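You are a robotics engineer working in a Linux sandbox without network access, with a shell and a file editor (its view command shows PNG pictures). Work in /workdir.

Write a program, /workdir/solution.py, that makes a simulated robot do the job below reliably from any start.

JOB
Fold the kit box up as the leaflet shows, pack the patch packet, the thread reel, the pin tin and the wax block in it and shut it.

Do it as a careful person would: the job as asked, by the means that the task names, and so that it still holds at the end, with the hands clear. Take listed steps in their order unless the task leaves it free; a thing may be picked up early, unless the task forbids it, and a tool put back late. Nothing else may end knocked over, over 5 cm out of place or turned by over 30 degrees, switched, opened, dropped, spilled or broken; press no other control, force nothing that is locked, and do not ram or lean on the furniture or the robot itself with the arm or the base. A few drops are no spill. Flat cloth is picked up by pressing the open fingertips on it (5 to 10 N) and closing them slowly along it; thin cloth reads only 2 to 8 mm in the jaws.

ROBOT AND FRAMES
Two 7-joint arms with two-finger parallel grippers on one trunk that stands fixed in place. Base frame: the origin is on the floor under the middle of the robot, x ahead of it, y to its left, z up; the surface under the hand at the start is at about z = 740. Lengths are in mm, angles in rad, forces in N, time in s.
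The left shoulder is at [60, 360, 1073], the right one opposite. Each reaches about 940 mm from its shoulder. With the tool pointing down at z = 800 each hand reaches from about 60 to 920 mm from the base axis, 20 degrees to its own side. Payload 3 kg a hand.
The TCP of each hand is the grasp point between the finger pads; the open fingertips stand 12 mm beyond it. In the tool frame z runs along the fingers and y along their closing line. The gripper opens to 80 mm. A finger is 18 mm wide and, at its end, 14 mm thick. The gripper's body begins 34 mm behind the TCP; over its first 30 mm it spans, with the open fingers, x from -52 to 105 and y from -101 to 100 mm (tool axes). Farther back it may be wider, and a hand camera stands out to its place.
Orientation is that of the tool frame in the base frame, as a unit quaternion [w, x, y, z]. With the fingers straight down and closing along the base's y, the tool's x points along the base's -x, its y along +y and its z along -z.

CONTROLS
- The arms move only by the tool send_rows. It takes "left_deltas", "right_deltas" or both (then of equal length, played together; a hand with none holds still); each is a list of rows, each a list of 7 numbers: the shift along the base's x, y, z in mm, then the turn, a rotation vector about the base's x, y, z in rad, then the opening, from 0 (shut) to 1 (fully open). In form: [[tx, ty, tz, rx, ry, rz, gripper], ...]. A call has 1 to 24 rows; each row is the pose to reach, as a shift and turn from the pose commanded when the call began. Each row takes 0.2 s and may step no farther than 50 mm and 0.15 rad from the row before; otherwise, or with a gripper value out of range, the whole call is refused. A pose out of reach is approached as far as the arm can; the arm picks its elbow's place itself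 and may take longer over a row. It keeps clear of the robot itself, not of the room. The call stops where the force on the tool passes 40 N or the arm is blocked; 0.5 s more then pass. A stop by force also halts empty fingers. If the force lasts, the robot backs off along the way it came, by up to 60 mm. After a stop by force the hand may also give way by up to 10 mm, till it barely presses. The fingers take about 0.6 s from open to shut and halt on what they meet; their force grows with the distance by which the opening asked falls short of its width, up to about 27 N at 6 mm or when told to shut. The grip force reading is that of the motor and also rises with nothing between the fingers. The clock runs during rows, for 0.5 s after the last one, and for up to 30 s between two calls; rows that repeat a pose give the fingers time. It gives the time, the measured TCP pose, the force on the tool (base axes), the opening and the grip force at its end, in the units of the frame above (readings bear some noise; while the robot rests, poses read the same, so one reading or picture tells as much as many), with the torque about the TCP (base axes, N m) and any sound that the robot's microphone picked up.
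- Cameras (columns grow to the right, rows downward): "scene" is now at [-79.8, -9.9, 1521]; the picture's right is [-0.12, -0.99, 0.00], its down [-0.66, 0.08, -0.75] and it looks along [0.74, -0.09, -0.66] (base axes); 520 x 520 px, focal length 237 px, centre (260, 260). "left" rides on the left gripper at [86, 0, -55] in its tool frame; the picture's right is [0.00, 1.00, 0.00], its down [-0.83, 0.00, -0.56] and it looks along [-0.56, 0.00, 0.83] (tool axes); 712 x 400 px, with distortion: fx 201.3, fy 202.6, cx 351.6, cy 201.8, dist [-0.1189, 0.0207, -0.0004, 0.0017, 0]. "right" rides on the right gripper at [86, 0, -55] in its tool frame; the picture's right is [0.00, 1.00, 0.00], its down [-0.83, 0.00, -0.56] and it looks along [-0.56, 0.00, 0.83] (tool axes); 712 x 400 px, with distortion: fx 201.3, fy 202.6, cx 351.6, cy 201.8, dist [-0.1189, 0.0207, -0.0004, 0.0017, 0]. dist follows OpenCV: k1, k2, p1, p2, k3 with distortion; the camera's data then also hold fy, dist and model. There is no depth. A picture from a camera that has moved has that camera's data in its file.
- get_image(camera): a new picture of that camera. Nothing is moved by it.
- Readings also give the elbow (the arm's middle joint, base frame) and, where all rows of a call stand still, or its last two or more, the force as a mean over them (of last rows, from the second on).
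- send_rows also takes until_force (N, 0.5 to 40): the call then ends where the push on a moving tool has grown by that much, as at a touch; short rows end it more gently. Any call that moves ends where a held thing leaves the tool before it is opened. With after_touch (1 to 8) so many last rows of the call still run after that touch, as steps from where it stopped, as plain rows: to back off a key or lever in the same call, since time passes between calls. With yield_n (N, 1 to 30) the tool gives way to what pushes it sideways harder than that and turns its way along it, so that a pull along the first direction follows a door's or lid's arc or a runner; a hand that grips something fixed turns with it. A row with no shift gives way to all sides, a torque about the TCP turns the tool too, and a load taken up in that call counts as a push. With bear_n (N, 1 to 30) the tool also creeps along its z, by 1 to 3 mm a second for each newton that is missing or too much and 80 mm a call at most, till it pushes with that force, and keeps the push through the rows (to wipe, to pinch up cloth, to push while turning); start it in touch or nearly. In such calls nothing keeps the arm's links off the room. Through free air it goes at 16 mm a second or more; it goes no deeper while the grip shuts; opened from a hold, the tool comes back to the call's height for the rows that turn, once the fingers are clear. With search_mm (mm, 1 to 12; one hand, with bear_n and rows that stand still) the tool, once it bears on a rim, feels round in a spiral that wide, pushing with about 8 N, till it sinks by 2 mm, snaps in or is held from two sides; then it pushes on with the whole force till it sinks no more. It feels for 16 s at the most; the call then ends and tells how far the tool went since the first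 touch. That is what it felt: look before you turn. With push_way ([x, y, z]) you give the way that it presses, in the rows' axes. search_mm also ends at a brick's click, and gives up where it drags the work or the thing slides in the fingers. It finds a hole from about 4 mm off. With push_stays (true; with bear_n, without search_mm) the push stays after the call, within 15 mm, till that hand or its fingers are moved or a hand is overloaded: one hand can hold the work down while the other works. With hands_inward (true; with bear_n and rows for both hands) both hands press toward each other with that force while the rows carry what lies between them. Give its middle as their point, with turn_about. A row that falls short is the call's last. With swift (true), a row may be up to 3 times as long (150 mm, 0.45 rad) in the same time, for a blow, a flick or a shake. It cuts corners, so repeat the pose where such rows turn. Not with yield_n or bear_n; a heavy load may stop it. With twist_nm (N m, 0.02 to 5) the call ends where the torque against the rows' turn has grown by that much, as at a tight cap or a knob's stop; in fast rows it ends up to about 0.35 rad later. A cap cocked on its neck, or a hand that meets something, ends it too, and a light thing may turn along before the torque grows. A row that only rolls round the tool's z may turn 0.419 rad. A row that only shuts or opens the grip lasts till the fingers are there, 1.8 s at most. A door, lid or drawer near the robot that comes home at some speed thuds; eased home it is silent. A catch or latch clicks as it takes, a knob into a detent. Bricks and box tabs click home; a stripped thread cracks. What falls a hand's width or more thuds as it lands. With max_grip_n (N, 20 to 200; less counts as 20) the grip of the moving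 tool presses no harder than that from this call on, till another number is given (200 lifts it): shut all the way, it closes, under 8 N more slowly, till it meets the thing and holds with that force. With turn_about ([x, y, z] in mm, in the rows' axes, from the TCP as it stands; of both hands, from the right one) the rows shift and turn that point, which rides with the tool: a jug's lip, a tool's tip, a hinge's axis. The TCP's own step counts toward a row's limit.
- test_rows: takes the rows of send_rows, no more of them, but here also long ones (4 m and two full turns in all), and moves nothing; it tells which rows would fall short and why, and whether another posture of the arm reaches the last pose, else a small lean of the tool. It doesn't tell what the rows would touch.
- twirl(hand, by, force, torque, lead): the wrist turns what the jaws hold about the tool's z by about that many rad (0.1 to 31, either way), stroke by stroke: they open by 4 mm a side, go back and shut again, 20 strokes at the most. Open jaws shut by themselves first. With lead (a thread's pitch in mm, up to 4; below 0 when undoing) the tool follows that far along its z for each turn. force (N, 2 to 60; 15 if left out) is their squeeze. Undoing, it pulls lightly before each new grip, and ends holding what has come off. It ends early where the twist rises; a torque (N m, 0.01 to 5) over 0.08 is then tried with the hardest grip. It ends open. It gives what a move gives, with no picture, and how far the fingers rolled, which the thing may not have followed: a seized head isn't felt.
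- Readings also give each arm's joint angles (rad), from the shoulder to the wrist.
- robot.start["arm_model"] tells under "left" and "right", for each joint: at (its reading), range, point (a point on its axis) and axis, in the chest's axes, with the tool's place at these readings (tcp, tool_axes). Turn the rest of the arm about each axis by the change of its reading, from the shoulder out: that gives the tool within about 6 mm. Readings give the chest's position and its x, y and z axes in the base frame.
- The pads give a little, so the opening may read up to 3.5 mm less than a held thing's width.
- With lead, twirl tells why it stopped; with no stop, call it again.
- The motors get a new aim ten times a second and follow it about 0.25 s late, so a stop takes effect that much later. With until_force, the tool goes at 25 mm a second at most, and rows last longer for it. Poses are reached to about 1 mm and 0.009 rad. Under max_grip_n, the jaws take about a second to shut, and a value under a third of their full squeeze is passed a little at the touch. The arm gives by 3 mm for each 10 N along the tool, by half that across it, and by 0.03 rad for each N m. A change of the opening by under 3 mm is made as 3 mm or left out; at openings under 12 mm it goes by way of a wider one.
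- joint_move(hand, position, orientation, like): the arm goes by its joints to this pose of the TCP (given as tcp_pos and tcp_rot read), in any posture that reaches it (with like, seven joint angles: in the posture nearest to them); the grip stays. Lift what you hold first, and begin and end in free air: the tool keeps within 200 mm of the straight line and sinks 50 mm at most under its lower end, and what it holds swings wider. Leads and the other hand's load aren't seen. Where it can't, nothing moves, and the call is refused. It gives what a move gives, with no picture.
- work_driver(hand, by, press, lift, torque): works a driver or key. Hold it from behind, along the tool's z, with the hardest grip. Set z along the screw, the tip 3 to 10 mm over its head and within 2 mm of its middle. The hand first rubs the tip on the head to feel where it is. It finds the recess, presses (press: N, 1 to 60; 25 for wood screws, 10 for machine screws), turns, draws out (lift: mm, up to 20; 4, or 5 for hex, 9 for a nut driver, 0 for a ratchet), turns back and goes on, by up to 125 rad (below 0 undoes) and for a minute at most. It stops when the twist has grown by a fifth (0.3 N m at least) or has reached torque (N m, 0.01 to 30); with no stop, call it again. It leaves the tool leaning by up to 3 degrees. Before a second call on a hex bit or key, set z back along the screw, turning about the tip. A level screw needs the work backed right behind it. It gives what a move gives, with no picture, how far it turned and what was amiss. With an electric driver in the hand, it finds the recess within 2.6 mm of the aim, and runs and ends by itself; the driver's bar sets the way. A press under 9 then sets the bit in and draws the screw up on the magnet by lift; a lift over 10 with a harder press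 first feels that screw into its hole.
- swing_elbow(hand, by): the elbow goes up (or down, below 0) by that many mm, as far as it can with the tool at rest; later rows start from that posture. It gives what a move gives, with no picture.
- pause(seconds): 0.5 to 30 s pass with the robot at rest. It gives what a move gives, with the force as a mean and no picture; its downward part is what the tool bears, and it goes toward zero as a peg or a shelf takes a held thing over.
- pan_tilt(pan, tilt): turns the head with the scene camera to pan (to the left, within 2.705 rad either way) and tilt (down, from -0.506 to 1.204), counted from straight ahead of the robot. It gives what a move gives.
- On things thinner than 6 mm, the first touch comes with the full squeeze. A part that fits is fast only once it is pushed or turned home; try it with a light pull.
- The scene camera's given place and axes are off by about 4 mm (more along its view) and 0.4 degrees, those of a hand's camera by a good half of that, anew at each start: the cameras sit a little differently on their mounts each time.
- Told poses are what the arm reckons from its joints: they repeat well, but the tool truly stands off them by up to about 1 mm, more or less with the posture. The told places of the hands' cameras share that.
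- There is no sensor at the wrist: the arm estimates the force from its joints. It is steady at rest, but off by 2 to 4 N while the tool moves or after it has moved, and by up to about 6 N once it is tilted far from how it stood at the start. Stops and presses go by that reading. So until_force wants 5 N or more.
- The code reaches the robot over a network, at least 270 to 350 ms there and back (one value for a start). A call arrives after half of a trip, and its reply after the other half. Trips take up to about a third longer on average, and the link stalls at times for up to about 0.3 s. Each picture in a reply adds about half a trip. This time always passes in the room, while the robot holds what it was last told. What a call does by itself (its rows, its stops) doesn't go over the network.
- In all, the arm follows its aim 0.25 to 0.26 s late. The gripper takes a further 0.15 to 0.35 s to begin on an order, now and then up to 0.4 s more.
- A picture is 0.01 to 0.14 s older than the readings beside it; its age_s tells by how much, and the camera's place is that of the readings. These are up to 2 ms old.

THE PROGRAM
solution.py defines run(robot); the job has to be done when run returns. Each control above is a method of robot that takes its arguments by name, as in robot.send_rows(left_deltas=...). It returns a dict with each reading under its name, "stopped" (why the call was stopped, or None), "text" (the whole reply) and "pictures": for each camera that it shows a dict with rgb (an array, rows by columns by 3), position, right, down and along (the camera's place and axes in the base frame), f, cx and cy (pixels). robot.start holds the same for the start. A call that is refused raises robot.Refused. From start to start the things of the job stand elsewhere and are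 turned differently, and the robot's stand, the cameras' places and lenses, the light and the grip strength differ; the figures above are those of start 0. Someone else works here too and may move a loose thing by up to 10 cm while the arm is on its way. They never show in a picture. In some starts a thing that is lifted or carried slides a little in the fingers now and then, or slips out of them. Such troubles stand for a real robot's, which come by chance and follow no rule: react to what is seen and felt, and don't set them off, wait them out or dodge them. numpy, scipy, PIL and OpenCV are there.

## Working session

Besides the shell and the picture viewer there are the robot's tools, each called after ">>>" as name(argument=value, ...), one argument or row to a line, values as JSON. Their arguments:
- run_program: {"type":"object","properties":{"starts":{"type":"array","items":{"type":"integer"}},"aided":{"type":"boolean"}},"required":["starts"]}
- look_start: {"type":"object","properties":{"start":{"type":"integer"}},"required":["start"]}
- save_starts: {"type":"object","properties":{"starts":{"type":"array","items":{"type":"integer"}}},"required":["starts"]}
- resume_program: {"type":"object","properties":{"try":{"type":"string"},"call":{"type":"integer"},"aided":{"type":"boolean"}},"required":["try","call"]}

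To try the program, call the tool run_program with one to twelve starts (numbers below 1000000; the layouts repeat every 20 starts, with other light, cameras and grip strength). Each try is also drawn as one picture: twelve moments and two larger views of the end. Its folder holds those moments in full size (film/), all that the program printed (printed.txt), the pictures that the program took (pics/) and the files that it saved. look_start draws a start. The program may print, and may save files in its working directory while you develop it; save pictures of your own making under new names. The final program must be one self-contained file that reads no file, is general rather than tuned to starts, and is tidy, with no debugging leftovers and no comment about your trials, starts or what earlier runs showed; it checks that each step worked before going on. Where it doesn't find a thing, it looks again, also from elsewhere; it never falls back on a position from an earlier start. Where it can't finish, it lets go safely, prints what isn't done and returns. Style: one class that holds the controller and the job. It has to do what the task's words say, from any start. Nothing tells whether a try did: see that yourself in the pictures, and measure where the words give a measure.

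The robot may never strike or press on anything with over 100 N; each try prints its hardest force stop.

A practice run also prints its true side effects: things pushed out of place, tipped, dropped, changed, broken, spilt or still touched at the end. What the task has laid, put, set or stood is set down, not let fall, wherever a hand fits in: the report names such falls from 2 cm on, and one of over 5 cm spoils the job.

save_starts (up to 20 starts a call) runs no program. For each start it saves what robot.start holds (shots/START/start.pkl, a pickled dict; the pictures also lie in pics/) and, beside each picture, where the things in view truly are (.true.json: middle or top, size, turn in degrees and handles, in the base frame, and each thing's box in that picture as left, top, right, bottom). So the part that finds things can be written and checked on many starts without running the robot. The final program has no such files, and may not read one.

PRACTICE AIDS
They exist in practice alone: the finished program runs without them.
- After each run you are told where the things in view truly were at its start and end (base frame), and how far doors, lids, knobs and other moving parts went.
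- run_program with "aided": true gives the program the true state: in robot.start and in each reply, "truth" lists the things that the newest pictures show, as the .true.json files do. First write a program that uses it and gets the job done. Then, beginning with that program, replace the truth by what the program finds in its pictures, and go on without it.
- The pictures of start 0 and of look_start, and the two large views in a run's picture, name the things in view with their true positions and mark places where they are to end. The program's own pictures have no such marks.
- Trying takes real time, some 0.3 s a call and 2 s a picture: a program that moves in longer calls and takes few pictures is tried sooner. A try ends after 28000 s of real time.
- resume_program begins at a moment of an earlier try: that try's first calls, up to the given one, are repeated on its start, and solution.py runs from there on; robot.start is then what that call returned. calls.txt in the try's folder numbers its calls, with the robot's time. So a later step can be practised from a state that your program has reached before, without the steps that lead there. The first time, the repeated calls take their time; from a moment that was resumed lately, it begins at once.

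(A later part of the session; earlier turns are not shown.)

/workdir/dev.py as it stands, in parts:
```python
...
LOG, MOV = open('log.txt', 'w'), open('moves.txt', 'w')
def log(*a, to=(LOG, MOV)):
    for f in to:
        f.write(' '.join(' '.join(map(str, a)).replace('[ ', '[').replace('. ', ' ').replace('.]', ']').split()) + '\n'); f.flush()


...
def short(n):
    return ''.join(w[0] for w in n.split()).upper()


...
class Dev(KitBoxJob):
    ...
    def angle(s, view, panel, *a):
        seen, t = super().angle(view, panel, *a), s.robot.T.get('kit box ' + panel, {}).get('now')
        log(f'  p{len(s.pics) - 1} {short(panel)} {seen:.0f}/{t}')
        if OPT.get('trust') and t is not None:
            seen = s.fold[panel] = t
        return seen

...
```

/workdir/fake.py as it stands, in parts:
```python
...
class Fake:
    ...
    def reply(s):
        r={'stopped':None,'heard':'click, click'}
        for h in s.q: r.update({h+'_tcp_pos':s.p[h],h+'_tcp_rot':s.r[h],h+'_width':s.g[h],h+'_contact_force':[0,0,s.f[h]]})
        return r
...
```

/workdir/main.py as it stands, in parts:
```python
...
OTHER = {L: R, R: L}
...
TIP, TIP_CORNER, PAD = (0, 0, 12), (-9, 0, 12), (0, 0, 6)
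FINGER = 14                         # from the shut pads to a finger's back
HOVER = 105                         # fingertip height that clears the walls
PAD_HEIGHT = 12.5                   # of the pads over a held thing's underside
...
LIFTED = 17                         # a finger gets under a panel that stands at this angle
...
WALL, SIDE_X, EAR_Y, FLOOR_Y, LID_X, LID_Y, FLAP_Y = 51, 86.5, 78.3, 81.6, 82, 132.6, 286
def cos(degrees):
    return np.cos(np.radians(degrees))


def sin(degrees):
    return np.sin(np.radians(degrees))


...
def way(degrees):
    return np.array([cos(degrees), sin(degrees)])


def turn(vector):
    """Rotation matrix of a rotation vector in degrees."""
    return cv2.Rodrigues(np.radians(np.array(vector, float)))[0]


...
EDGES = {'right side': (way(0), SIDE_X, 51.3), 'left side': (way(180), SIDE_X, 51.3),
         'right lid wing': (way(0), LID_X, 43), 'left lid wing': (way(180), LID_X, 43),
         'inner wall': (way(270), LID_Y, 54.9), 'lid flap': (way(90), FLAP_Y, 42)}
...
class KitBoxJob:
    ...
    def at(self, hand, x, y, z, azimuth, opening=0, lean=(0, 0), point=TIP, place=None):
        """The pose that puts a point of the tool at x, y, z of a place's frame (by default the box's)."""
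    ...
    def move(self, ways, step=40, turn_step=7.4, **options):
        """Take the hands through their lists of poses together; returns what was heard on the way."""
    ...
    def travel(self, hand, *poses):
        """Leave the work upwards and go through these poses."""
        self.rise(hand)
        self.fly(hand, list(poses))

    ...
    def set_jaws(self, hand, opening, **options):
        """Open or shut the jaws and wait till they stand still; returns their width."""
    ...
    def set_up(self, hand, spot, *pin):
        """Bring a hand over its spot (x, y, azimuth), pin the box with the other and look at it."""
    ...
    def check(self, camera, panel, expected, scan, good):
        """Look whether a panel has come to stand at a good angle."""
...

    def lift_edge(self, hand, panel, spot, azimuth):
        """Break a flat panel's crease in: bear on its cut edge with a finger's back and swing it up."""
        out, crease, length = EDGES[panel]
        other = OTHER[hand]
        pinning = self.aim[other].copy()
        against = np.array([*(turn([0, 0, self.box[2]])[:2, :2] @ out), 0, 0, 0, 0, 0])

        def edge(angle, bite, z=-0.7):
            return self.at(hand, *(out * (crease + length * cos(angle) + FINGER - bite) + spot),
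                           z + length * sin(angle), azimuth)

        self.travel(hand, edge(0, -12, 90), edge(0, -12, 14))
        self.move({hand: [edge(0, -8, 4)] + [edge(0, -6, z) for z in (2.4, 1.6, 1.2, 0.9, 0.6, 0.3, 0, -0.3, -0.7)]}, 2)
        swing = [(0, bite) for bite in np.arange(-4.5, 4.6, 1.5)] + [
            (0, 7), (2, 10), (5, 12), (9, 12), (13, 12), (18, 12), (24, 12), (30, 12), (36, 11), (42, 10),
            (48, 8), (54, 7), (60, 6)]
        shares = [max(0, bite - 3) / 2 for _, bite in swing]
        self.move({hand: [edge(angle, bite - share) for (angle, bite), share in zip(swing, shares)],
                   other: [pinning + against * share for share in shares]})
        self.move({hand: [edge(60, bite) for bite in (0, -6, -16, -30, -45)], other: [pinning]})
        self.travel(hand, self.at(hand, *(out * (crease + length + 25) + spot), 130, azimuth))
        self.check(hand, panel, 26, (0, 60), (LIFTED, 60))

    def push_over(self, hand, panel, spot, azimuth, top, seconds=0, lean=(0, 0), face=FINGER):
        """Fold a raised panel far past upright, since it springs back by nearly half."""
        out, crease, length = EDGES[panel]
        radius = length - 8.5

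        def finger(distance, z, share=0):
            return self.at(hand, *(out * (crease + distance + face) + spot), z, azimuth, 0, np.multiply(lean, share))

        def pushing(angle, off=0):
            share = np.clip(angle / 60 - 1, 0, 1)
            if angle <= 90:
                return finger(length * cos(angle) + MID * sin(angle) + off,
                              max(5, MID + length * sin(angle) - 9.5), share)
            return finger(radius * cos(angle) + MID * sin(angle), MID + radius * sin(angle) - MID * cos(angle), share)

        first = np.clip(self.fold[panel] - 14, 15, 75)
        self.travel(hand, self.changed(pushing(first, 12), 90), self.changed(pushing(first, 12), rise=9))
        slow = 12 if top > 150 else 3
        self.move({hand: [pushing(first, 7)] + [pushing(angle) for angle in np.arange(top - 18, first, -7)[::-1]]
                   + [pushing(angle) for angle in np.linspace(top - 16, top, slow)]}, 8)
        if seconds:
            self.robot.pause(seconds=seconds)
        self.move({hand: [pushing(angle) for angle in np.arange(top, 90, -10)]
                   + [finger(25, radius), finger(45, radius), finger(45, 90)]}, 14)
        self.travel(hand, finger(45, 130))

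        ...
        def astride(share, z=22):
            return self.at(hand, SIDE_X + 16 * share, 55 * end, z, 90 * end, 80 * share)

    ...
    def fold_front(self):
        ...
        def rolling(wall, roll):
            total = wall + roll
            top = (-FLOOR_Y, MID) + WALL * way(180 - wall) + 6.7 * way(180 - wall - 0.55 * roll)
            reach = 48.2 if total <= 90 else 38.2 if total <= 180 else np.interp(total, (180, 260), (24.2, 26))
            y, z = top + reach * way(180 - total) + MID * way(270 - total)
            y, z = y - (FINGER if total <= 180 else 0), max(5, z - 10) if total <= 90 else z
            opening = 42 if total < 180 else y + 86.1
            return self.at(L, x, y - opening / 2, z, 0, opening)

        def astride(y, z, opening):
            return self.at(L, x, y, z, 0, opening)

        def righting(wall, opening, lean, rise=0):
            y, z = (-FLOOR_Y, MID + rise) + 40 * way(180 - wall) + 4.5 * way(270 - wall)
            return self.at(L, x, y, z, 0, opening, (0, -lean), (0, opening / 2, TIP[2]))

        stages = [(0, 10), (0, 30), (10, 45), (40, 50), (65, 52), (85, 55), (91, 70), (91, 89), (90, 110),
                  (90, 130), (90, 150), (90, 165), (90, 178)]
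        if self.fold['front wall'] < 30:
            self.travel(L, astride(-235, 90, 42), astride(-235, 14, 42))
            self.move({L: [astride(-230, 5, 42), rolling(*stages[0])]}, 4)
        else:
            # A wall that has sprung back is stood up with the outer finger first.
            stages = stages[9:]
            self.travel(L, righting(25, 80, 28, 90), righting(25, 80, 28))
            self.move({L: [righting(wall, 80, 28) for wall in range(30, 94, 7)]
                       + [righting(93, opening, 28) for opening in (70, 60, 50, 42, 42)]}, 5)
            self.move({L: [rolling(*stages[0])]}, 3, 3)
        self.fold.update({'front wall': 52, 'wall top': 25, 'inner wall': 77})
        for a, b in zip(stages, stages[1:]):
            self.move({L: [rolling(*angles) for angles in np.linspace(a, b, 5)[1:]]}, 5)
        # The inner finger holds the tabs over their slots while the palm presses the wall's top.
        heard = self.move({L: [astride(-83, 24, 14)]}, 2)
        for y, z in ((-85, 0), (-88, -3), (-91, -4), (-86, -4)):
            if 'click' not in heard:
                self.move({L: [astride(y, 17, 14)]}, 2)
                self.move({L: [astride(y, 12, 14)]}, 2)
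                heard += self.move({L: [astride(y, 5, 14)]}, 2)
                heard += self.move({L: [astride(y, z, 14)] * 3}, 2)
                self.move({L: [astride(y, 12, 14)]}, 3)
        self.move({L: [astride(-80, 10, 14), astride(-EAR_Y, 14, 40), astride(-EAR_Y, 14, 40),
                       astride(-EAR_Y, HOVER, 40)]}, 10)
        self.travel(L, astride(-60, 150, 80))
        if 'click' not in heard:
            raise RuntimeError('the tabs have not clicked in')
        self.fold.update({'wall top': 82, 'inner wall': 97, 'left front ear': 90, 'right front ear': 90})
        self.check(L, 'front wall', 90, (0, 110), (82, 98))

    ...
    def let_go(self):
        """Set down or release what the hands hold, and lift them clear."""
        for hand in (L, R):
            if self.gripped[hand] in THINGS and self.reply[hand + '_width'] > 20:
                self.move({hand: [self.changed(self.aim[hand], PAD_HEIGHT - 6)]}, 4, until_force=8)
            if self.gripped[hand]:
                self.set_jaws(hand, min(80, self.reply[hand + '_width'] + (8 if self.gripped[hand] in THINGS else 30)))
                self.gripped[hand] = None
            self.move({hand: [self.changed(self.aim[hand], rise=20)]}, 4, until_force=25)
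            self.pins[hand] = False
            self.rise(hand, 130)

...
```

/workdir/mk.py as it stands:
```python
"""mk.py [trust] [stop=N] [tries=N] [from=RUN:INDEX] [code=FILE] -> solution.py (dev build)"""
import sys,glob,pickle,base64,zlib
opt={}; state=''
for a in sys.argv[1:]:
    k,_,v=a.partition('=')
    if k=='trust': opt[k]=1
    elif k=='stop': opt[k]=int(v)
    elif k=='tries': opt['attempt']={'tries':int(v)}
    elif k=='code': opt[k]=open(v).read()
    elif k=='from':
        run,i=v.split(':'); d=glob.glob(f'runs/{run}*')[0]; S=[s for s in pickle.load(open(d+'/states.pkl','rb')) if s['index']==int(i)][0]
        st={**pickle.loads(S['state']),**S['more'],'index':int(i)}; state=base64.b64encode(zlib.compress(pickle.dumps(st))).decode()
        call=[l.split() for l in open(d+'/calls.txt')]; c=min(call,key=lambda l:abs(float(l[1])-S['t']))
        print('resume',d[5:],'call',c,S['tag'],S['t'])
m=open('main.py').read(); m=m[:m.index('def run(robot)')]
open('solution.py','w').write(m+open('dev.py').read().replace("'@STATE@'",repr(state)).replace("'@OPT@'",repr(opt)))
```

```bash
cd /workdir && cat > c1.py <<'E'
def ang(tag): log(tag,[ (short(t['name'][8:]),t['now']) for t in self.robot.last if t['name'][8:] in ('inner wall','wall top','front wall')],to=[MOV])
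def lift(z0, stages, roll):
    hand=L; panel='inner wall'; spot=(18,0); azimuth=0
    out, crease, length = EDGES[panel]
    other = OTHER[hand]
    pinning = self.aim[other].copy()
    against = np.array([*(turn([0, 0, self.box[2]])[:2, :2] @ out), 0, 0, 0, 0, 0])
    corner=(0,-FINGER*out@way(azimuth-90),TIP[2])
    def edge(angle, bite, z=z0):
        rise=length*sin(angle)
        return self.at(hand, *(out * (crease + length * cos(angle) - bite) + spot), z + rise, azimuth, 0, out*min(roll,1.3*rise), corner)
    self.travel(hand, edge(0, -12, 90), edge(0, -12, 14))
    for swing,seg in stages:
        self.move({hand: [edge(0, -8, 4)] + [edge(0, -6, z0+z) for z in (2, 1.2, 0.7, 0.3, 0)]}, 2)
        shares = [max(0, bite - 3) / 2 for _, bite in swing]
        A=[edge(angle, bite - share) for (angle, bite), share in zip(swing, shares)]; B=[pinning + against * share for share in shares]
        for a,b in zip(seg,seg[1:]):
            self.move({hand:A[a:b],other:B[a:b]})
            ang(swing[b-1])
        self.move({hand: [edge(swing[-1][0], bite) for bite in (0, -4, -8)], other: [pinning]})
        ang('off')
self.set_up(L, (18, -220, 0), -55, 95, 180, 80)
app=[(0, float(bite)) for bite in np.arange(-4.5, 4.6, 1.5)]
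s1=app+[(0,6),(2,7),(4,7),(6,7)]
s2=app+[(0, 7), (2, 10), (5, 12), (9, 12), (13, 12), (18, 12), (24, 12), (30, 12), (36, 11), (42, 10), (48, 8), (54, 7), (60, 6)]
lift(1.2,[(s1,[0,8,11]),(s2,[0,8,10,11,12,13,14,20])],12)
E
python3 mk.py trust tries=1 code=c1.py from=045_start7:9
```

```text
resume 045_start7 call ['210', '474.0', 's', 'send_rows'] fold_front  474.0
```

>>> resume_program(
  try="045_start7",
  call=210,
  aided=true,
)

```text
start 7: the program ran to its end; ended at 524 s after 29 calls; force stops 0; side effects: kit box is still touched; kit box inner is still touched; kit box lid is still touched; picture: runs/050_start7/film.png
truly, at the start (base frame, mm): kit box middle [437.0, -201.0, 741.0], turned -179.0 degrees; patch packet middle [705.0, 141.0, 750.0], turned 144.0 degrees; kit box inside top [437.0, -203.0, 743.0], turned -179.0 degrees; thread reel middle [605.0, 13.0, 754.0], turned -72.0 degrees; pin tin middle [690.0, 5.0, 749.0], turned -85.0 degrees; wax block middle [612.0, 253.0, 749.0], turned -32.0 degrees; folded teal t-shirt middle [444.0, 436.0, 791.0], turned -90.0 degrees; folded teal t-shirt middle [446.0, 442.0, 771.0], turned -89.0 degrees; folded teal t-shirt middle [434.0, 436.0, 750.0], turned -91.0 degrees; kit box left side middle [549.0, -198.0, 741.0], turned to 0.0 degrees (shut 90.0, open 0.0); kit box left front ear middle [546.0, -91.0, 741.0], turned to -0.0 degrees (shut 90.0, open 0.0); kit box front wall middle [434.0, -94.0, 741.0], turned to -0.0 degrees (shut 90.0, open 0.0); kit box wall top middle [434.0, -65.0, 741.0], turned to -0.0 degrees (shut 90.0, open 0.0); kit box inner wall middle [433.0, -36.0, 741.0], turned to -0.0 degrees (shut 90.0, open 0.0); kit box left back ear middle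 [551.0, -305.0, 741.0], turned to 0.0 degrees (shut 90.0, open 0.0); kit box back wall middle [439.0, -308.0, 741.0], turned to -0.0 degrees (shut 90.0, open 0.0)
truly, at the end (base frame, mm): kit box middle [503.0, -134.0, 742.0], turned 179.0 degrees; patch packet middle [705.0, 141.0, 750.0], turned 144.0 degrees; kit box inside top [503.0, -136.0, 743.0], turned 179.0 degrees; thread reel middle [521.0, 220.0, 754.0], turned -73.0 degrees; pin tin middle [741.0, 20.0, 749.0], turned 4.0 degrees; wax block middle [612.0, 253.0, 749.0], turned -32.0 degrees; kit box inner wall middle [505.0, 19.0, 774.0], turned to 8.3 degrees (shut 90.0, open 0.0); kit box left back ear middle [606.0, -236.0, 767.0], turned to -38.1 degrees (shut 90.0, open 0.0); kit box back wall middle [502.0, -241.0, 741.0], turned to -0.0 degrees (shut 90.0, open 0.0); kit box wall top middle [505.0, 0.0, 752.0], turned to 33.4 degrees (shut 90.0, open 0.0); kit box front wall middle [504.0, -27.0, 746.0], turned to 9.1 degrees (shut 90.0, open 0.0); kit box left side middle [589.0, -135.0, 767.0], turned to 91.3 degrees (shut 90.0, open 0.0); kit box right front ear middle [447.0, -53.0, 767.0], turned to 85.9 degrees (shut 90.0, open 0.0); kit box lid middle [501.0, -343.0, 741.0], turned to 0.0 degrees (shut 90.0, open 0.0); kit box left lid wing middle [603.0, -348.0, 742.0], turned to 0.1 degrees (shut 90.0, open 0.0); kit box left front ear middle [561.0, -53.0, 766.0], turned to 84.1 degrees (shut 90.0, open 0.0)
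truly, parts that move: kit box left side turns from 90 (shut) to 0 (open) degrees: 0 at the start, 0 to 91.9 on the way, 91.3 at the end; kit box left front ear turns from 90 (shut) to 0 (open) degrees: -0 at the start, -0 to 84.1 on the way, 84.1 at the end; kit box front wall turns from 90 (shut) to 0 (open) degrees: -0 at the start, -0 to 9.1 on the way, 9.1 at the end; kit box wall top turns from 90 (shut) to 0 (open) degrees: -0 at the start, -0 to 46.5 on the way, 33.4 at the end; kit box inner wall turns from 90 (shut) to 0 (open) degrees: -0 at the start, -0 to 15.5 on the way, 8.3 at the end; kit box left back ear turns from 90 (shut) to 0 (open) degrees: 0 at the start, -38.1 to 0 on the way, -38.1 at the end; kit box back wall turns from 90 (shut) to 0 (open) degrees: -0 at the start, -0 to -0 on the way, -0 at the end; kit box lid turns from 90 (shut) to 0 (open) degrees: 0 at the start, 0 to 0 on the way, 0 at the end
```

```bash
cd /workdir && ./G 050; ./G 050 'p1 box' | sed -E 's/^[0-9.]+ [^ ]+ //' | cut -c1-150
```

```text
p1 box [-1.7 -0.3 -0.1] 0.88
l[19.7 -212.7 14] e[0.4 0.5 0] F[0 0 2] w0.0 r[-53.6 95.4 2.8] e[0.1 -0.3 8.4] F[5 3 23] w79.6 | [503 -134 179] LBE-38 LS92 RFE86 LFE84
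l[19.5 -207.1 2] e[0.2 0.1 0.8] F[1 -1 1] w0.0 r[-53.7 95.3 2.8] e[-0 -0.4 8.4] F[4 3 22] w79.6 | 
l[19.7 -200.8 1.6] e[0.3 -4 0.4] F[3 -11 3] w0.0 r[-53.8 95.3 2.8] e[-0.1 1.1 8.4] F[5 6 23] w79.6 | 
(0, 6) [('IW', -0.0), ('WT', -0.0), ('FW', 0.0)]
l[19.4 -199.8 5.3] e[0.1 -3.8 0.2] F[1 -11 2] w0.0 r[-54 95.4 2.8] e[-0.3 1.7 8.4] F[6 9 24] w79.6 | 
(6, 7) [('IW', 1.2), ('WT', 1.4), ('FW', 1.5)]
l[19.1 -208.6 5.3] e[-0.3 0.3 0.2] F[-0 2 2] w0.0 r[-53.9 95.6 2.9] e[-0.2 -0.1 8.5] F[5 4 23] w79.6 | 
off [('IW', 1.2), ('WT', 1.3), ('FW', 0.9)]
l[19.8 -207.3 2.1] e[0.5 -0.1 0.9] F[0 1 1] w0.0 r[-54.1 95.5 2.9] e[-0.4 -0.2 8.5] F[5 4 23] w79.6 | 
l[19 -200.7 0.4] e[-0.4 -4.4 -0.8] F[2 -11 2] w0.0 r[-54.1 95.4 2.9] e[-0.4 1.7 8.5] F[3 9 23] w79.6 | 
(0, 7) [('IW', 1.2), ('WT', 1.3), ('FW', 0.2)]
l[19.2 -198 3.8] e[-0.1 -4.5 -0.7] F[1 -13 1] w0.0 r[-54.2 95.4 2.9] e[-0.5 4.2 8.5] F[4 15 24] w79.5 | FW3
(5, 12) [('IW', 1.2), ('WT', 1.6), ('FW', 2.6)]
l[19.2 -197.4 6.8] e[-0.1 -4.5 -0.3] F[1 -14 2] w0.0 r[-54.2 95.3 2.9] e[-0.5 4.1 8.5] F[4 15 24] w79.4 | IW3 WT4
(9, 12) [('IW', 3.2), ('WT', 3.6), ('FW', 2.8)]
l[19 -196.7 10.9] e[-0.4 -4.6 0.3] F[3 -14 3] w0.0 r[-54.3 95.3 2.9] e[-0.6 4.1 8.5] F[4 13 24] w79.4 | IW6 WT6
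(13, 12) [('IW', 5.7), ('WT', 6.0), ('FW', 2.8)]
l[19.1 -195.4 14.8] e[-0.3 -4.6 -0.4] F[4 -14 4] w0.0 r[-54.3 95.3 2.9] e[-0.6 4.1 8.5] F[3 13 24] w79.4 | IW8 WT8
(18, 12) [('IW', 8.2), ('WT', 8.4), ('FW', 2.7)]
l[19 -193 21.6] e[-0.5 -4.2 1] F[3 -13 4] w0.0 r[-54.4 95.3 2.9] e[-0.7 4.1 8.5] F[3 13 24] w79.4 | IW12 WT12
(24, 12) [('IW', 12.0), ('WT', 12.2), ('FW', 2.9)]
l[19.1 -169.5 47.6] e[-0.3 -0.5 1.7] F[-3 -5 3] w0.0 r[-54.4 95.2 2.9] e[-0.7 1 8.5] F[2 6 22] w79.4 | IW16 WT46
(60, 6) [('IW', 15.5), ('WT', 46.5), ('FW', 3.8)]
l[19.9 -181.3 46.4] e[0.5 0.2 0.5] F[-1 -1 -0] w0.0 r[-54.4 95.2 2.9] e[-0.7 -0.5 8.5] F[2 4 22] w79.4 | IW8 WT34 FW9
off [('IW', 8.3), ('WT', 33.5), ('FW', 9.1)]
```

```bash
cd /workdir && python3 - <<'E'
s=open('main.py').read()
a=s.index("    def lift_edge(self")
b=s.index("    def push_over(self")
s=s[:a]+'''    def lift_edge(self, hand, panel, spot, azimuth):
        """Break a flat panel's crease in: bear on its cut edge with a finger's back and swing it up."""
        out, crease, length = EDGES[panel]
        other = OTHER[hand]
        pinning = self.aim[other].copy()
        against = np.array([*(turn([0, 0, self.box[2]])[:2, :2] @ out), 0, 0, 0, 0, 0])
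        corner = (0, -FINGER * out @ way(azimuth - 90), TIP[2])

        def edge(angle, bite, z=0):
            rise = length * sin(angle)
            return self.at(hand, *(out * (crease + length * cos(angle) - bite) + spot), SKIM + z + rise,
                           azimuth, 0, out * min(12, 1.3 * rise), corner)

        # A first small lift leaves the edge a little up, where the finger gets a surer hold of it.
        loosen = [(1, 5), (2.5, 7), (4.5, 7), (7, 7)]
        swing = [(1, 5), (2, 8), (3.5, 10), (6, 12), (9, 12), (13, 12), (18, 12), (24, 12), (30, 12), (36, 11),
                 (42, 10), (48, 8), (54, 7), (60, 6)]
        self.travel(hand, edge(0, -12, 90), edge(0, -12, 14))
        for stroke, retreat in ((loosen, (0, -4, -8)), (swing, (0, -6, -16, -30, -45))):
            self.move({hand: [edge(0, -8, 4)] + [edge(0, -6, z) for z in (2, 1.2, 0.7, 0.3, 0)]}, 2)
            stroke = [(0, bite) for bite in np.arange(-4.5, 3.1, 1.5)] + stroke
            shares = [max(0, bite - 3) / 2 for _, bite in stroke]
            self.move({hand: [edge(angle, bite - share) for (angle, bite), share in zip(stroke, shares)],
                       other: [pinning + against * share for share in shares]}, turn_step=8.4)
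            self.move({hand: [edge(stroke[-1][0], bite) for bite in retreat], other: [pinning]})
        self.travel(hand, self.at(hand, *(out * (crease + length + 25) + spot), 130, azimuth))
        self.check(hand, panel, 26, (0, 60), (LIFTED, 60))

'''+s[b:]
s=s.replace("HOVER = 105  ","SKIM = 1                            # fingertip height that just clears the table\nHOVER = 105  ")
open('main.py','w').write(s)
E
grep -n "SKIM =" -A1 main.py; python3 mk.py trust tries=1 stop=10 from=045_start7:9
```

```text
25:SKIM = 1                            # fingertip height that just clears the table
26-HOVER = 105                         # fingertip height that clears the walls
resume 045_start7 call ['210', '474.0', 's', 'send_rows'] fold_front  474.0
```

>>> resume_program(
  try="045_start7",
  call=210,
  aided=true,
)

```text
start 7: the program ran to its end; ended at 527 s after 28 calls; force stops 0; side effects: none; picture: runs/051_start7/film.png
truly, at the start (base frame, mm): kit box middle [437.0, -201.0, 741.0], turned -179.0 degrees; patch packet middle [705.0, 141.0, 750.0], turned 144.0 degrees; kit box inside top [437.0, -203.0, 743.0], turned -179.0 degrees; thread reel middle [605.0, 13.0, 754.0], turned -72.0 degrees; pin tin middle [690.0, 5.0, 749.0], turned -85.0 degrees; wax block middle [612.0, 253.0, 749.0], turned -32.0 degrees; folded teal t-shirt middle [444.0, 436.0, 791.0], turned -90.0 degrees; folded teal t-shirt middle [446.0, 442.0, 771.0], turned -89.0 degrees; folded teal t-shirt middle [434.0, 436.0, 750.0], turned -91.0 degrees; kit box left side middle [549.0, -198.0, 741.0], turned to 0.0 degrees (shut 90.0, open 0.0); kit box left front ear middle [546.0, -91.0, 741.0], turned to -0.0 degrees (shut 90.0, open 0.0);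 kit box front wall middle [434.0, -94.0, 741.0], turned to -0.0 degrees (shut 90.0, open 0.0); kit box wall top middle [434.0, -65.0, 741.0], turned to -0.0 degrees (shut 90.0, open 0.0); kit box inner wall middle [433.0, -36.0, 741.0], turned to -0.0 degrees (shut 90.0, open 0.0); kit box left back ear middle [551.0, -305.0, 741.0], turned to 0.0 degrees (shut 90.0, open 0.0); kit box back wall middle [439.0, -308.0, 741.0], turned to -0.0 degrees (shut 90.0, open 0.0)
truly, at the end (base frame, mm): kit box middle [503.0, -134.0, 742.0], turned 179.0 degrees; patch packet middle [705.0, 141.0, 750.0], turned 144.0 degrees; kit box inside top [503.0, -136.0, 743.0], turned 179.0 degrees; thread reel middle [521.0, 220.0, 754.0], turned -73.0 degrees; pin tin middle [741.0, 20.0, 749.0], turned 4.0 degrees; wax block middle [612.0, 253.0, 749.0], turned -32.0 degrees; kit box left back ear middle [605.0, -236.0, 767.0], turned to -38.1 degrees (shut 90.0, open 0.0); kit box back wall middle [501.0, -241.0, 742.0], turned to -0.0 degrees (shut 90.0, open 0.0); kit box left side middle [588.0, -135.0, 767.0], turned to 91.3 degrees (shut 90.0, open 0.0); kit box inner wall middle [505.0, 28.0, 754.0], turned to 3.6 degrees (shut 90.0, open 0.0); kit box wall top middle [504.0, 2.0, 743.0], turned to 20.1 degrees (shut 90.0, open 0.0); kit box lid middle [500.0, -343.0, 741.0], turned to 0.0 degrees (shut 90.0, open 0.0); kit box left lid wing middle [602.0, -348.0, 742.0], turned to 0.1 degrees (shut 90.0, open 0.0); kit box front wall middle [504.0, -27.0, 742.0], turned to 0.0 degrees (shut 90.0, open 0.0); kit box right front ear middle [447.0, -53.0, 767.0], turned to 85.9 degrees (shut 90.0, open 0.0); kit box right back ear middle [397.0, -233.0, 767.0], turned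 to -38.6 degrees (shut 90.0, open 0.0)
truly, parts that move: kit box left side turns from 90 (shut) to 0 (open) degrees: 0 at the start, 0 to 91.9 on the way, 91.3 at the end; kit box left front ear turns from 90 (shut) to 0 (open) degrees: -0 at the start, -0 to 84.1 on the way, 84.1 at the end; kit box front wall turns from 90 (shut) to 0 (open) degrees: -0 at the start, -0 to 2.7 on the way, 0 at the end; kit box wall top turns from 90 (shut) to 0 (open) degrees: -0 at the start, -0 to 46.8 on the way, 20.1 at the end; kit box inner wall turns from 90 (shut) to 0 (open) degrees: -0 at the start, -0 to 16.8 on the way, 3.6 at the end; kit box left back ear turns from 90 (shut) to 0 (open) degrees: 0 at the start, -38.1 to 0 on the way, -38.1 at the end; kit box back wall turns from 90 (shut) to 0 (open) degrees: -0 at the start, -0 to -0 on the way, -0 at the end; kit box lid turns from 90 (shut) to 0 (open) degrees: 0 at the start, 0 to 0 on the way, 0 at the end
```

```bash
cd /workdir && ./G 051; ./G 051 'p1 box' | sed -E 's/^[0-9.]+ [^ ]+ //; s/ r\[[^|]*w[0-9.]+//' | cut -c1-150
```

```text
#9 t=467 fold_front ; p2 IW 26/3.6
!! fold_front : the inner wall stands at 4 degrees ; [503 -134 179] LBE-38 LS91 IW4 WT20 RFE86 RBE-39 LFE84
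p1 box [-1.4 -0.6 -0.2] 0.87
l[19.1 -213 15.3] e[0.3 -0 0.3] F[2 -1 2] w0.0 | [503 -134 179] LBE-38 LS92 RFE86 LFE84
l[18.6 -207 1.4] e[-0.2 -0.1 0.4] F[1 -2 0] w0.0 | 
l[18.9 -199.8 5.6] e[0.1 -4.3 0.1] F[3 -11 1] w0.0 | WT2
l[18.8 -208.2 6.2] e[-0 0.2 0.7] F[-0 -0 1] w0.0 | 
l[18.5 -206.9 1.5] e[-0.3 0 0.5] F[1 1 1] w0.0 | 
l[18.7 -169.1 47.1] e[-0.2 -0.4 1.4] F[0 -6 4] w0.0 | IW17 WT47 FW3
l[19.1 -218 46.4] e[0.4 0.2 0.7] F[1 -1 -0] w0.0 | IW4 WT20 RBE-39
l[19.1 -218.1 105.6] e[0.4 0.1 0.3] F[1 -1 0] w0.0 | RS91
l[18.9 -211.7 130.5] e[0.1 0.2 0.5] F[-0 -1 0] w0.0 | 
p2 box [-1.4 0.4 -0.1] 0.85
p2 IW 26/3.6
!! fold_front : the inner wall stands at 4 degrees
l[19.5 -212.3 150.2] e[0.7 -0.3 0.2] F[-0 -1 0] w0.0 | 
r[-54 95.6 14.1] e[-0.1 0.1 0.2] F[-1 0 0] w79.6 | 
r[-53.3 95.4 129.7] e[0.6 -0.2 -0.3] F[-2 1 -1] w79.6 | 
[503 -134 179] LBE-38 LS91 IW4 WT20 RFE86 RBE-39 LFE84
```

```bash
cd /workdir && python3 - <<'E'
s=open('dev.py').read()
s=s.replace("""        log(f'  p{len(s.pics) - 1} {short(panel)} {seen:.0f}/{t}')""","""        if panel == 'inner wall' and t is not None:
            t = round(t + s.robot.T['kit box wall top']['now'], 1)
        log(f'  p{len(s.pics) - 1} {short(panel)} {seen:.0f}/{t}')""")
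open('dev.py','w').write(s)
E
python3 mk.py trust tries=1 stop=10 from=045_start7:9
```

```text
resume 045_start7 call ['210', '474.0', 's', 'send_rows'] fold_front  474.0
```

>>> resume_program(
  try="045_start7",
  call=210,
  aided=true,
)

```text
start 7: the program ran to its end; ended at 564 s after 47 calls; force stops 1, the hardest at 43 N; side effects: none; picture: runs/052_start7/film.png
truly, at the start (base frame, mm): kit box middle [437.0, -201.0, 741.0], turned -179.0 degrees; patch packet middle [705.0, 141.0, 750.0], turned 144.0 degrees; kit box inside top [437.0, -203.0, 743.0], turned -179.0 degrees; thread reel middle [605.0, 13.0, 754.0], turned -72.0 degrees; pin tin middle [690.0, 5.0, 749.0], turned -85.0 degrees; wax block middle [612.0, 253.0, 749.0], turned -32.0 degrees; folded teal t-shirt middle [444.0, 436.0, 791.0], turned -90.0 degrees; folded teal t-shirt middle [446.0, 442.0, 771.0], turned -89.0 degrees; folded teal t-shirt middle [434.0, 436.0, 750.0], turned -91.0 degrees; kit box left side middle [549.0, -198.0, 741.0], turned to 0.0 degrees (shut 90.0, open 0.0); kit box left front ear middle [546.0, -91.0, 741.0], turned to -0.0 degrees (shut 90.0, open 0.0); kit box front wall middle [434.0, -94.0, 741.0], turned to -0.0 degrees (shut 90.0, open 0.0); kit box wall top middle [434.0, -65.0, 741.0], turned to -0.0 degrees (shut 90.0, open 0.0); kit box inner wall middle [433.0, -36.0, 741.0], turned to -0.0 degrees (shut 90.0, open 0.0); kit box left back ear middle [551.0, -305.0, 741.0], turned to 0.0 degrees (shut 90.0, open 0.0); kit box back wall middle [439.0, -308.0, 741.0], turned to -0.0 degrees (shut 90.0, open 0.0)
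truly, at the end (base frame, mm): kit box middle [504.0, -132.0, 742.0], turned 179.0 degrees; patch packet middle [705.0, 141.0, 750.0], turned 144.0 degrees; kit box inside top [504.0, -133.0, 743.0], turned 179.0 degrees; thread reel middle [521.0, 220.0, 754.0], turned -73.0 degrees; pin tin middle [741.0, 20.0, 749.0], turned 4.0 degrees; wax block middle [612.0, 253.0, 749.0], turned -32.0 degrees; kit box inner wall middle [506.0, -39.0, 803.0], turned to 35.4 degrees (shut 90.0, open 0.0); kit box wall top middle [507.0, -19.0, 784.0], turned to 56.2 degrees (shut 90.0, open 0.0); kit box right front ear middle [449.0, -51.0, 767.0], turned to 87.4 degrees (shut 90.0, open 0.0); kit box front wall middle [506.0, -34.0, 761.0], turned to 50.4 degrees (shut 90.0, open 0.0); kit box left back ear middle [605.0, -235.0, 767.0], turned to -38.1 degrees (shut 90.0, open 0.0); kit box left front ear middle [563.0, -54.0, 767.0], turned to 87.4 degrees (shut 90.0, open 0.0); kit box back wall middle [501.0, -239.0, 741.0], turned to -0.0 degrees (shut 90.0, open 0.0); kit box right side middle [417.0, -130.0, 767.0], turned to 90.2 degrees (shut 90.0, open 0.0); kit box left side middle [590.0, -134.0, 767.0], turned to 90.2 degrees (shut 90.0, open 0.0); kit box left lid wing middle [600.0, -347.0, 742.0], turned to 0.4 degrees (shut 90.0, open 0.0)
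truly, parts that move: kit box left side turns from 90 (shut) to 0 (open) degrees: 0 at the start, 0 to 91.9 on the way, 90.2 at the end; kit box left front ear turns from 90 (shut) to 0 (open) degrees: -0 at the start, -0 to 90 on the way, 87.4 at the end; kit box front wall turns from 90 (shut) to 0 (open) degrees: -0 at the start, -0 to 89.9 on the way, 50.4 at the end; kit box wall top turns from 90 (shut) to 0 (open) degrees: -0 at the start, -0 to 97.4 on the way, 56.2 at the end; kit box inner wall turns from 90 (shut) to 0 (open) degrees: -0 at the start, -0 to 63.6 on the way, 35.4 at the end; kit box left back ear turns from 90 (shut) to 0 (open) degrees: 0 at the start, -38.1 to 0 on the way, -38.1 at the end; kit box back wall turns from 90 (shut) to 0 (open) degrees: -0 at the start, -0 to 6.1 on the way, -0 at the end; kit box lid turns from 90 (shut) to 0 (open) degrees: 0 at the start, 0 to 0 on the way, 0 at the end
```

```bash
cd /workdir && ./G 052; ./G 052 'p2 box' | sed -E 's/^[0-9.]+ [^ ]+ //; s/ r\[[^|]*w[0-9.]+//' | cut -c1-150
```

```text
#9 t=467 fold_front ; p2 IW 26/23.5 ; off fold_front:1201 left [0.1 -9.4 17.7 -0.2 -0.2 0.8] ; 555.0 fold_front:1202 stopped in row 3 (left hand): the force on the tool passed i
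!! fold_front : stopped in row 3 (left hand): the force on the tool passed its limit at 43 N ; 558.8 let_go:1313 stopped in row 2 (left hand): the held thing left the tool; ; [504 -132 179] IW35 WT56 RFE87 FW50 LBE-38 LFE87 RS90 LS90
p2 box [-0.4 0.7 0.1] 0.85
p2 IW 26/23.5
l[19.2 -235.5 14.2] e[0.5 0.2 0.2] F[1 -0 0] w42.0 | [503 -134 179] LBE-38 IW3 LS91 WT20 RBE-39 RFE86 RS91
l[18.1 -223 5.8] e[-0.6 -0.4 0.8] F[-0 -1 -0] w42.0 | LFE84
l[19.5 -217.6 16.4] e[-0.2 -0.4 0.2] F[-0 -3 1] w41.8 | [504 -134 179] WT23
l[19.8 -201.7 43.1] e[0.2 0.2 0.3] F[-1 -3 2] w41.8 | IW9 WT34 FW10
l[19.7 -160.5 79.1] e[0.1 -0.1 0.4] F[-1 -2 1] w41.8 | IW12 WT41 FW37 LS89
l[19.1 -123 90.1] e[-0.4 -0.6 1] F[-0 -3 4] w41.8 | FW63 RFE88 LFE87
l[19.3 -90 85] e[-0.2 0.5 0.9] F[-1 -2 5] w41.9 | WT43 FW83 LFE89
l[19.2 -75.4 73.6] e[-0.3 1 2.1] F[-1 -1 5] w42.0 | IW14 WT52 FW90 RFE90
l[19.2 -68.9 59.8] e[-0.2 0.4 1.5] F[-2 -2 4] w34.5 | WT72 FW88
l[19.2 -69.1 50.4] e[-0.2 0.6 1.6] F[-0 -1 6] w34.5 | WT87
l[19.4 -69.6 42.8] e[-0.1 1.5 3.2] F[-1 2 7] w32.0 | WT97 IW18
l[19.6 -72.1 35.6] e[0.2 2 3.6] F[-1 1 8] w24.8 | IW41
l[19.3 -74.3 34.6] e[-0.2 2.7 6.8] F[0 1 14] w19.6 | IW53
l[19.2 -76 34.7] e[-0.3 3.8 9.1] F[-2 3 20] w15.6 | IW64
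l[19.2 -76.1 34.8] e[-0.3 7.4 10.8] F[-3 11 19] w15.6 | 
l[19.2 -76.1 34.7] e[-0.3 9.4 17.7] F[1 11 35] w15.6 | 
l[18.7 -75.8 34.5] e[-0.8 9.6 22.5] F[0 -2 4] w15.7 stopped in row 3 (left hand): the force on the tool passed its limit at 43 N | 
!! fold_front : stopped in row 3 (left hand): the force on the tool passed its limit at 43 N
l[17.4 -72.3 52.6] e[-0.2 0.6 -1.9] F[-2 5 -5] w15.0 | [503 -131 179] BW6
l[18.3 -74.5 126.7] e[-0.3 -0.6 -3.3] F[-1 -1 1] w14.0 stopped in row 2 (left hand): the held thing left the tool | [504 -132 179] IW35 WT56 RFE87 FW5
l[18.6 -74.5 130.2] e[-0.2 -0.7 0.2] F[-1 -0 1] w14.0 | 
r[-54.9 97 22.9] e[-0.3 0.5 -0.4] F[0 -1 -1] w79.6 | 
r[-54.4 97 130.4] e[0.2 0.5 0.4] F[-0 -1 0] w79.6 | 
[504 -132 179] IW35 WT56 RFE87 FW50 LBE-38 LFE87 RS90 LS90
```

```bash
cd /workdir && python3 - <<'E'
s=open('main.py').read()
s=s.replace("np.interp(total, (180, 260), (24.2, 26))","np.interp(total, (180, 240), (24.2, 41))")
s=s.replace("""(90, 110),
                  (90, 130), (90, 150), (90, 165), (90, 178)]""","""(90, 110),
                  (90, 130), (90, 150)]""")
s=s.replace("stages = stages[9:]","stages = stages[8:]")
a=s.index("        # The inner finger holds the tabs over their slots while")
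b=s.index("        self.move({L: [astride(-80, 10, 14), astride(-EAR_Y, 14, 40)")
s=s[:a]+'''        # The jaws squeeze the tabs over their slots; the inner finger keeps them there while the palm presses.
        heard = self.move({L: [astride(y, 13.5, opening) for y, opening in np.linspace((-71, 28), (-EAR_Y, 8), 8)]})
        for y in (-86, -89, -83):
            self.set_jaws(L, 0, max_grip_n=200)
            heard += self.move({L: [astride(y, 8, 0)]}, 2)
            self.set_jaws(L, 14)
            heard += self.move({L: [astride(y, 4, 14)]}, 2)
            heard += self.move({L: [astride(y, -3, 14)] * 2}, 2)
            if 'click' in heard:
                break
            self.move({L: [astride(-81, 13.5, 14)]}, 3)
'''+s[b:]
open('main.py','w').write(s)
E
python3 mk.py trust tries=1 stop=10 from=045_start7:9
```

```text
resume 045_start7 call ['210', '474.0', 's', 'send_rows'] fold_front  474.0
```

>>> resume_program(
  try="045_start7",
  call=210,
  aided=true,
)

```text
start 7: the program ran to its end; ended at 558 s after 41 calls; force stops 2, the hardest at 57 N; side effects: kit box is still touched; kit box front is still touched; kit box inner is still touched; picture: runs/053_start7/film.png
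truly, at the start (base frame, mm): kit box middle [437.0, -201.0, 741.0], turned -179.0 degrees; patch packet middle [705.0, 141.0, 750.0], turned 144.0 degrees; kit box inside top [437.0, -203.0, 743.0], turned -179.0 degrees; thread reel middle [605.0, 13.0, 754.0], turned -72.0 degrees; pin tin middle [690.0, 5.0, 749.0], turned -85.0 degrees; wax block middle [612.0, 253.0, 749.0], turned -32.0 degrees; folded teal t-shirt middle [444.0, 436.0, 791.0], turned -90.0 degrees; folded teal t-shirt middle [446.0, 442.0, 771.0], turned -89.0 degrees; folded teal t-shirt middle [434.0, 436.0, 750.0], turned -91.0 degrees; kit box left side middle [549.0, -198.0, 741.0], turned to 0.0 degrees (shut 90.0, open 0.0); kit box left front ear middle [546.0, -91.0, 741.0], turned to -0.0 degrees (shut 90.0, open 0.0); kit box front wall middle [434.0, -94.0, 741.0], turned to -0.0 degrees (shut 90.0, open 0.0); kit box wall top middle [434.0, -65.0, 741.0], turned to -0.0 degrees (shut 90.0, open 0.0); kit box inner wall middle [433.0, -36.0, 741.0], turned to -0.0 degrees (shut 90.0, open 0.0); kit box left back ear middle [551.0, -305.0, 741.0], turned to 0.0 degrees (shut 90.0, open 0.0); kit box back wall middle [439.0, -308.0, 741.0], turned to -0.0 degrees (shut 90.0, open 0.0)
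truly, at the end (base frame, mm): kit box middle [501.0, -125.0, 778.0], turned -178.0 degrees; patch packet middle [705.0, 141.0, 750.0], turned 144.0 degrees; kit box inside top [501.0, -127.0, 779.0], turned -178.0 degrees; thread reel middle [521.0, 220.0, 754.0], turned -73.0 degrees; wax block middle [612.0, 253.0, 749.0], turned -32.0 degrees; kit box inner wall middle [505.0, -56.0, 818.0], turned to 110.3 degrees (shut 90.0, open 0.0); kit box front wall middle [504.0, -49.0, 817.0], turned to 90.0 degrees (shut 90.0, open 0.0); kit box wall top middle [508.0, -57.0, 842.0], turned to 69.7 degrees (shut 90.0, open 0.0); kit box right front ear middle [448.0, -54.0, 824.0], turned to 89.6 degrees (shut 90.0, open 0.0); kit box left back ear middle [607.0, -227.0, 773.0], turned to -35.8 degrees (shut 90.0, open 0.0); kit box back wall middle [502.0, -231.0, 762.0], turned to 4.2 degrees (shut 90.0, open 0.0); kit box left front ear middle [560.0, -50.0, 807.0], turned to 89.6 degrees (shut 90.0, open 0.0); kit box left side middle [590.0, -127.0, 792.0], turned to 91.7 degrees (shut 90.0, open 0.0); kit box right side middle [419.0, -132.0, 815.0], turned to 90.1 degrees (shut 90.0, open 0.0); kit box lid middle [504.0, -333.0, 758.0], turned to 3.8 degrees (shut 90.0, open 0.0); kit box left lid wing middle [605.0, -334.0, 745.0], turned to 2.5 degrees (shut 90.0, open 0.0)
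truly, parts that move: kit box left side turns from 90 (shut) to 0 (open) degrees: 0 at the start, 0 to 91.9 on the way, 91.7 at the end; kit box left front ear turns from 90 (shut) to 0 (open) degrees: -0 at the start, -0 to 90.1 on the way, 89.6 at the end; kit box front wall turns from 90 (shut) to 0 (open) degrees: -0 at the start, -0 to 90.5 on the way, 90 at the end; kit box wall top turns from 90 (shut) to 0 (open) degrees: -0 at the start, -0 to 98.1 on the way, 69.7 at the end; kit box inner wall turns from 90 (shut) to 0 (open) degrees: -0 at the start, -0 to 113.2 on the way, 110.3 at the end; kit box left back ear turns from 90 (shut) to 0 (open) degrees: 0 at the start, -38.1 to 0 on the way, -35.8 at the end; kit box back wall turns from 90 (shut) to 0 (open) degrees: -0 at the start, -0.1 to 6.4 on the way, 4.2 at the end; kit box lid turns from 90 (shut) to 0 (open) degrees: 0 at the start, 0 to 4.7 on the way, 3.8 at the end
```

```bash
cd /workdir && ./G 053; ./G 053 'p2 box' | sed -E 's/^[0-9.]+ [^ ]+ //; s/ r\[[^|]*w[0-9.]+//' | cut -c1-150 | tail -n +9
```

```text
#9 t=467 fold_front ; p2 IW 26/22.8 ; 554.1 fold_front:1200 stopped in row 2 (right hand): the force on the tool passed
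!! fold_front : stopped in row 2 (right hand): the force on the tool passed its limit at 40 N ; 557.4 let_go:1315 stopped in row 3 (right hand): the force on the tool passed
!! letting go: stopped in row 3 (right hand): the force on the tool passed its limit at 57 N ; [500 -124 -179] IW113 FW90 WT67 RFE90 LBE-36 BW6 LFE90 LS92 RS90 L5 LLW3
l[18.5 -90.7 85.4] e[-0.3 -0.2 1.3] F[-1 -1 4] w41.9 | WT44 FW82 LFE89
l[18.4 -75.6 73.4] e[-0.4 0.9 1.9] F[-1 -2 4] w42.0 | IW13 WT55 FW89 RFE90
l[18.6 -69.3 59.9] e[-0.2 0.1 1.6] F[-1 -0 4] w34.4 | WT74 FW87
l[18.5 -67.6 48.2] e[-0.3 -0.4 1.2] F[-1 -2 5] w38.4 | WT89 FW90
l[19.3 -66.6 35.8] e[0.5 0.6 2.8] F[-1 -1 7] w38.5 | WT98 IW24
l[20.1 -69.6 20.4] e[0.3 0.6 1.8] F[-1 2 5] w33.0 | [504 -134 179] IW49
l[20 -73.1 15.2] e[0.2 3.5 1.7] F[-4 8 2] w20.4 | [504 -132 179] IW75 WT88
l[19.1 -77.7 16.2] e[0.3 0.1 2.7] F[1 0 0] w9.2 stopped in row 2 (right hand): the force on the tool passed its limit at 40 N | [503 -133 179] IW11
!! fold_front : stopped in row 2 (right hand): the force on the tool passed its limit at 40 N
l[19.2 -76.1 32.8] e[0 -0.2 -3.4] F[-2 2 -9] w9.8 | [503 -131 179] IW113 WT67 BW4
l[14.1 -71.4 69.8] e[0.5 -1.6 -60.2] F[1 -6 -2] w11.4 stopped in row 3 (right hand): the force on the tool passed its limit at 57 N | [500 -124 -179] 
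!! letting go: stopped in row 3 (right hand): the force on the tool passed its limit at 57 N
[500 -124 -179] IW113 FW90 WT67 RFE90 LBE-36 BW6 LFE90 LS92 RS90 L5 LLW3
```

```bash
cd /workdir && python3 - <<'E'
s=open('main.py').read()
a=s.index("        # The jaws squeeze the tabs over their slots;")
b=s.index("        self.travel(L, astride(-60, 150, 80))")
s=s[:a]+'''        # The jaws squeeze the tabs over their slots; the inner finger keeps them there while the palm presses.
        self.rise(R)
        heard = self.move({L: [astride(y, 13, opening) for y, opening in np.linspace((-71, 28), (-EAR_Y, 8), 8)]})
        for _ in range(3):
            self.set_jaws(L, 0, max_grip_n=200)
            heard += self.move({L: [astride(-EAR_Y, 7, 0), astride(-82, 7, 0)]}, 2)
            self.set_jaws(L, 14)
            heard += self.move({L: [astride(-84, 3, 14)]}, 2)
            heard += self.move({L: [astride(-85, -3, 14)] * 2}, 2)
            self.move({L: [astride(-82, 7, 14), astride(-80, 13, 14)]}, 3)
            if 'click' in heard:
                break
        self.set_jaws(L, 40)
'''+s[b:]
s=s.replace('''            if self.gripped[hand]:
                self.set_jaws(hand, min(80''','''            if self.gripped[hand] or 4 < self.reply[hand + '_width'] < 45:
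                self.set_jaws(hand, min(80''')
open('main.py','w').write(s)
E
python3 mk.py trust tries=1 stop=10 from=045_start7:9
```

```text
resume 045_start7 call ['210', '474.0', 's', 'send_rows'] fold_front  474.0
```

>>> resume_program(
  try="045_start7",
  call=210,
  aided=true,
)

```text
start 7: the program ran to its end; ended at 606 s after 67 calls; force stops 0; side effects: none; picture: runs/054_start7/film.png
truly, at the start (base frame, mm): kit box middle [437.0, -201.0, 741.0], turned -179.0 degrees; patch packet middle [705.0, 141.0, 750.0], turned 144.0 degrees; kit box inside top [437.0, -203.0, 743.0], turned -179.0 degrees; thread reel middle [605.0, 13.0, 754.0], turned -72.0 degrees; pin tin middle [690.0, 5.0, 749.0], turned -85.0 degrees; wax block middle [612.0, 253.0, 749.0], turned -32.0 degrees; folded teal t-shirt middle [444.0, 436.0, 791.0], turned -90.0 degrees; folded teal t-shirt middle [446.0, 442.0, 771.0], turned -89.0 degrees; folded teal t-shirt middle [434.0, 436.0, 750.0], turned -91.0 degrees; kit box left side middle [549.0, -198.0, 741.0], turned to 0.0 degrees (shut 90.0, open 0.0); kit box left front ear middle [546.0, -91.0, 741.0], turned to -0.0 degrees (shut 90.0, open 0.0); kit box front wall middle [434.0, -94.0, 741.0], turned to -0.0 degrees (shut 90.0, open 0.0); kit box wall top middle [434.0, -65.0, 741.0], turned to -0.0 degrees (shut 90.0, open 0.0); kit box inner wall middle [433.0, -36.0, 741.0], turned to -0.0 degrees (shut 90.0, open 0.0); kit box left back ear middle [551.0, -305.0, 741.0], turned to 0.0 degrees (shut 90.0, open 0.0); kit box back wall middle [439.0, -308.0, 741.0], turned to -0.0 degrees (shut 90.0, open 0.0)
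truly, at the end (base frame, mm): kit box middle [504.0, -130.0, 742.0], turned 179.0 degrees; patch packet middle [705.0, 141.0, 750.0], turned 144.0 degrees; kit box inside top [504.0, -132.0, 743.0], turned 179.0 degrees; thread reel middle [521.0, 220.0, 754.0], turned -73.0 degrees; pin tin middle [741.0, 20.0, 749.0], turned 4.0 degrees; wax block middle [612.0, 253.0, 749.0], turned -32.0 degrees; kit box left back ear middle [607.0, -232.0, 767.0], turned to -38.0 degrees (shut 90.0, open 0.0); kit box wall top middle [505.0, -51.0, 794.0], turned to 70.1 degrees (shut 90.0, open 0.0); kit box back wall middle [503.0, -237.0, 741.0], turned to -0.0 degrees (shut 90.0, open 0.0); kit box left side middle [590.0, -131.0, 767.0], turned to 90.0 degrees (shut 90.0, open 0.0); kit box inner wall middle [505.0, -56.0, 770.0], turned to 106.4 degrees (shut 90.0, open 0.0); kit box front wall middle [505.0, -48.0, 767.0], turned to 89.6 degrees (shut 90.0, open 0.0); kit box right front ear middle [447.0, -51.0, 767.0], turned to 89.6 degrees (shut 90.0, open 0.0); kit box left front ear middle [562.0, -52.0, 767.0], turned to 89.6 degrees (shut 90.0, open 0.0); kit box right side middle [417.0, -129.0, 767.0], turned to 90.1 degrees (shut 90.0, open 0.0); kit box lid middle [501.0, -339.0, 741.0], turned to 0.0 degrees (shut 90.0, open 0.0)
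truly, parts that move: kit box left side turns from 90 (shut) to 0 (open) degrees: 0 at the start, 0 to 91.9 on the way, 90 at the end; kit box left front ear turns from 90 (shut) to 0 (open) degrees: -0 at the start, -0 to 90.2 on the way, 89.6 at the end; kit box front wall turns from 90 (shut) to 0 (open) degrees: -0 at the start, -0 to 90.5 on the way, 89.6 at the end; kit box wall top turns from 90 (shut) to 0 (open) degrees: -0 at the start, -0 to 98.2 on the way, 70.1 at the end; kit box inner wall turns from 90 (shut) to 0 (open) degrees: -0 at the start, -0 to 110.5 on the way, 106.4 at the end; kit box left back ear turns from 90 (shut) to 0 (open) degrees: 0 at the start, -38.1 to 0 on the way, -38 at the end; kit box back wall turns from 90 (shut) to 0 (open) degrees: -0 at the start, -1 to 0.5 on the way, -0 at the end; kit box lid turns from 90 (shut) to 0 (open) degrees: 0 at the start, -0.2 to 0.5 on the way, 0 at the end
```

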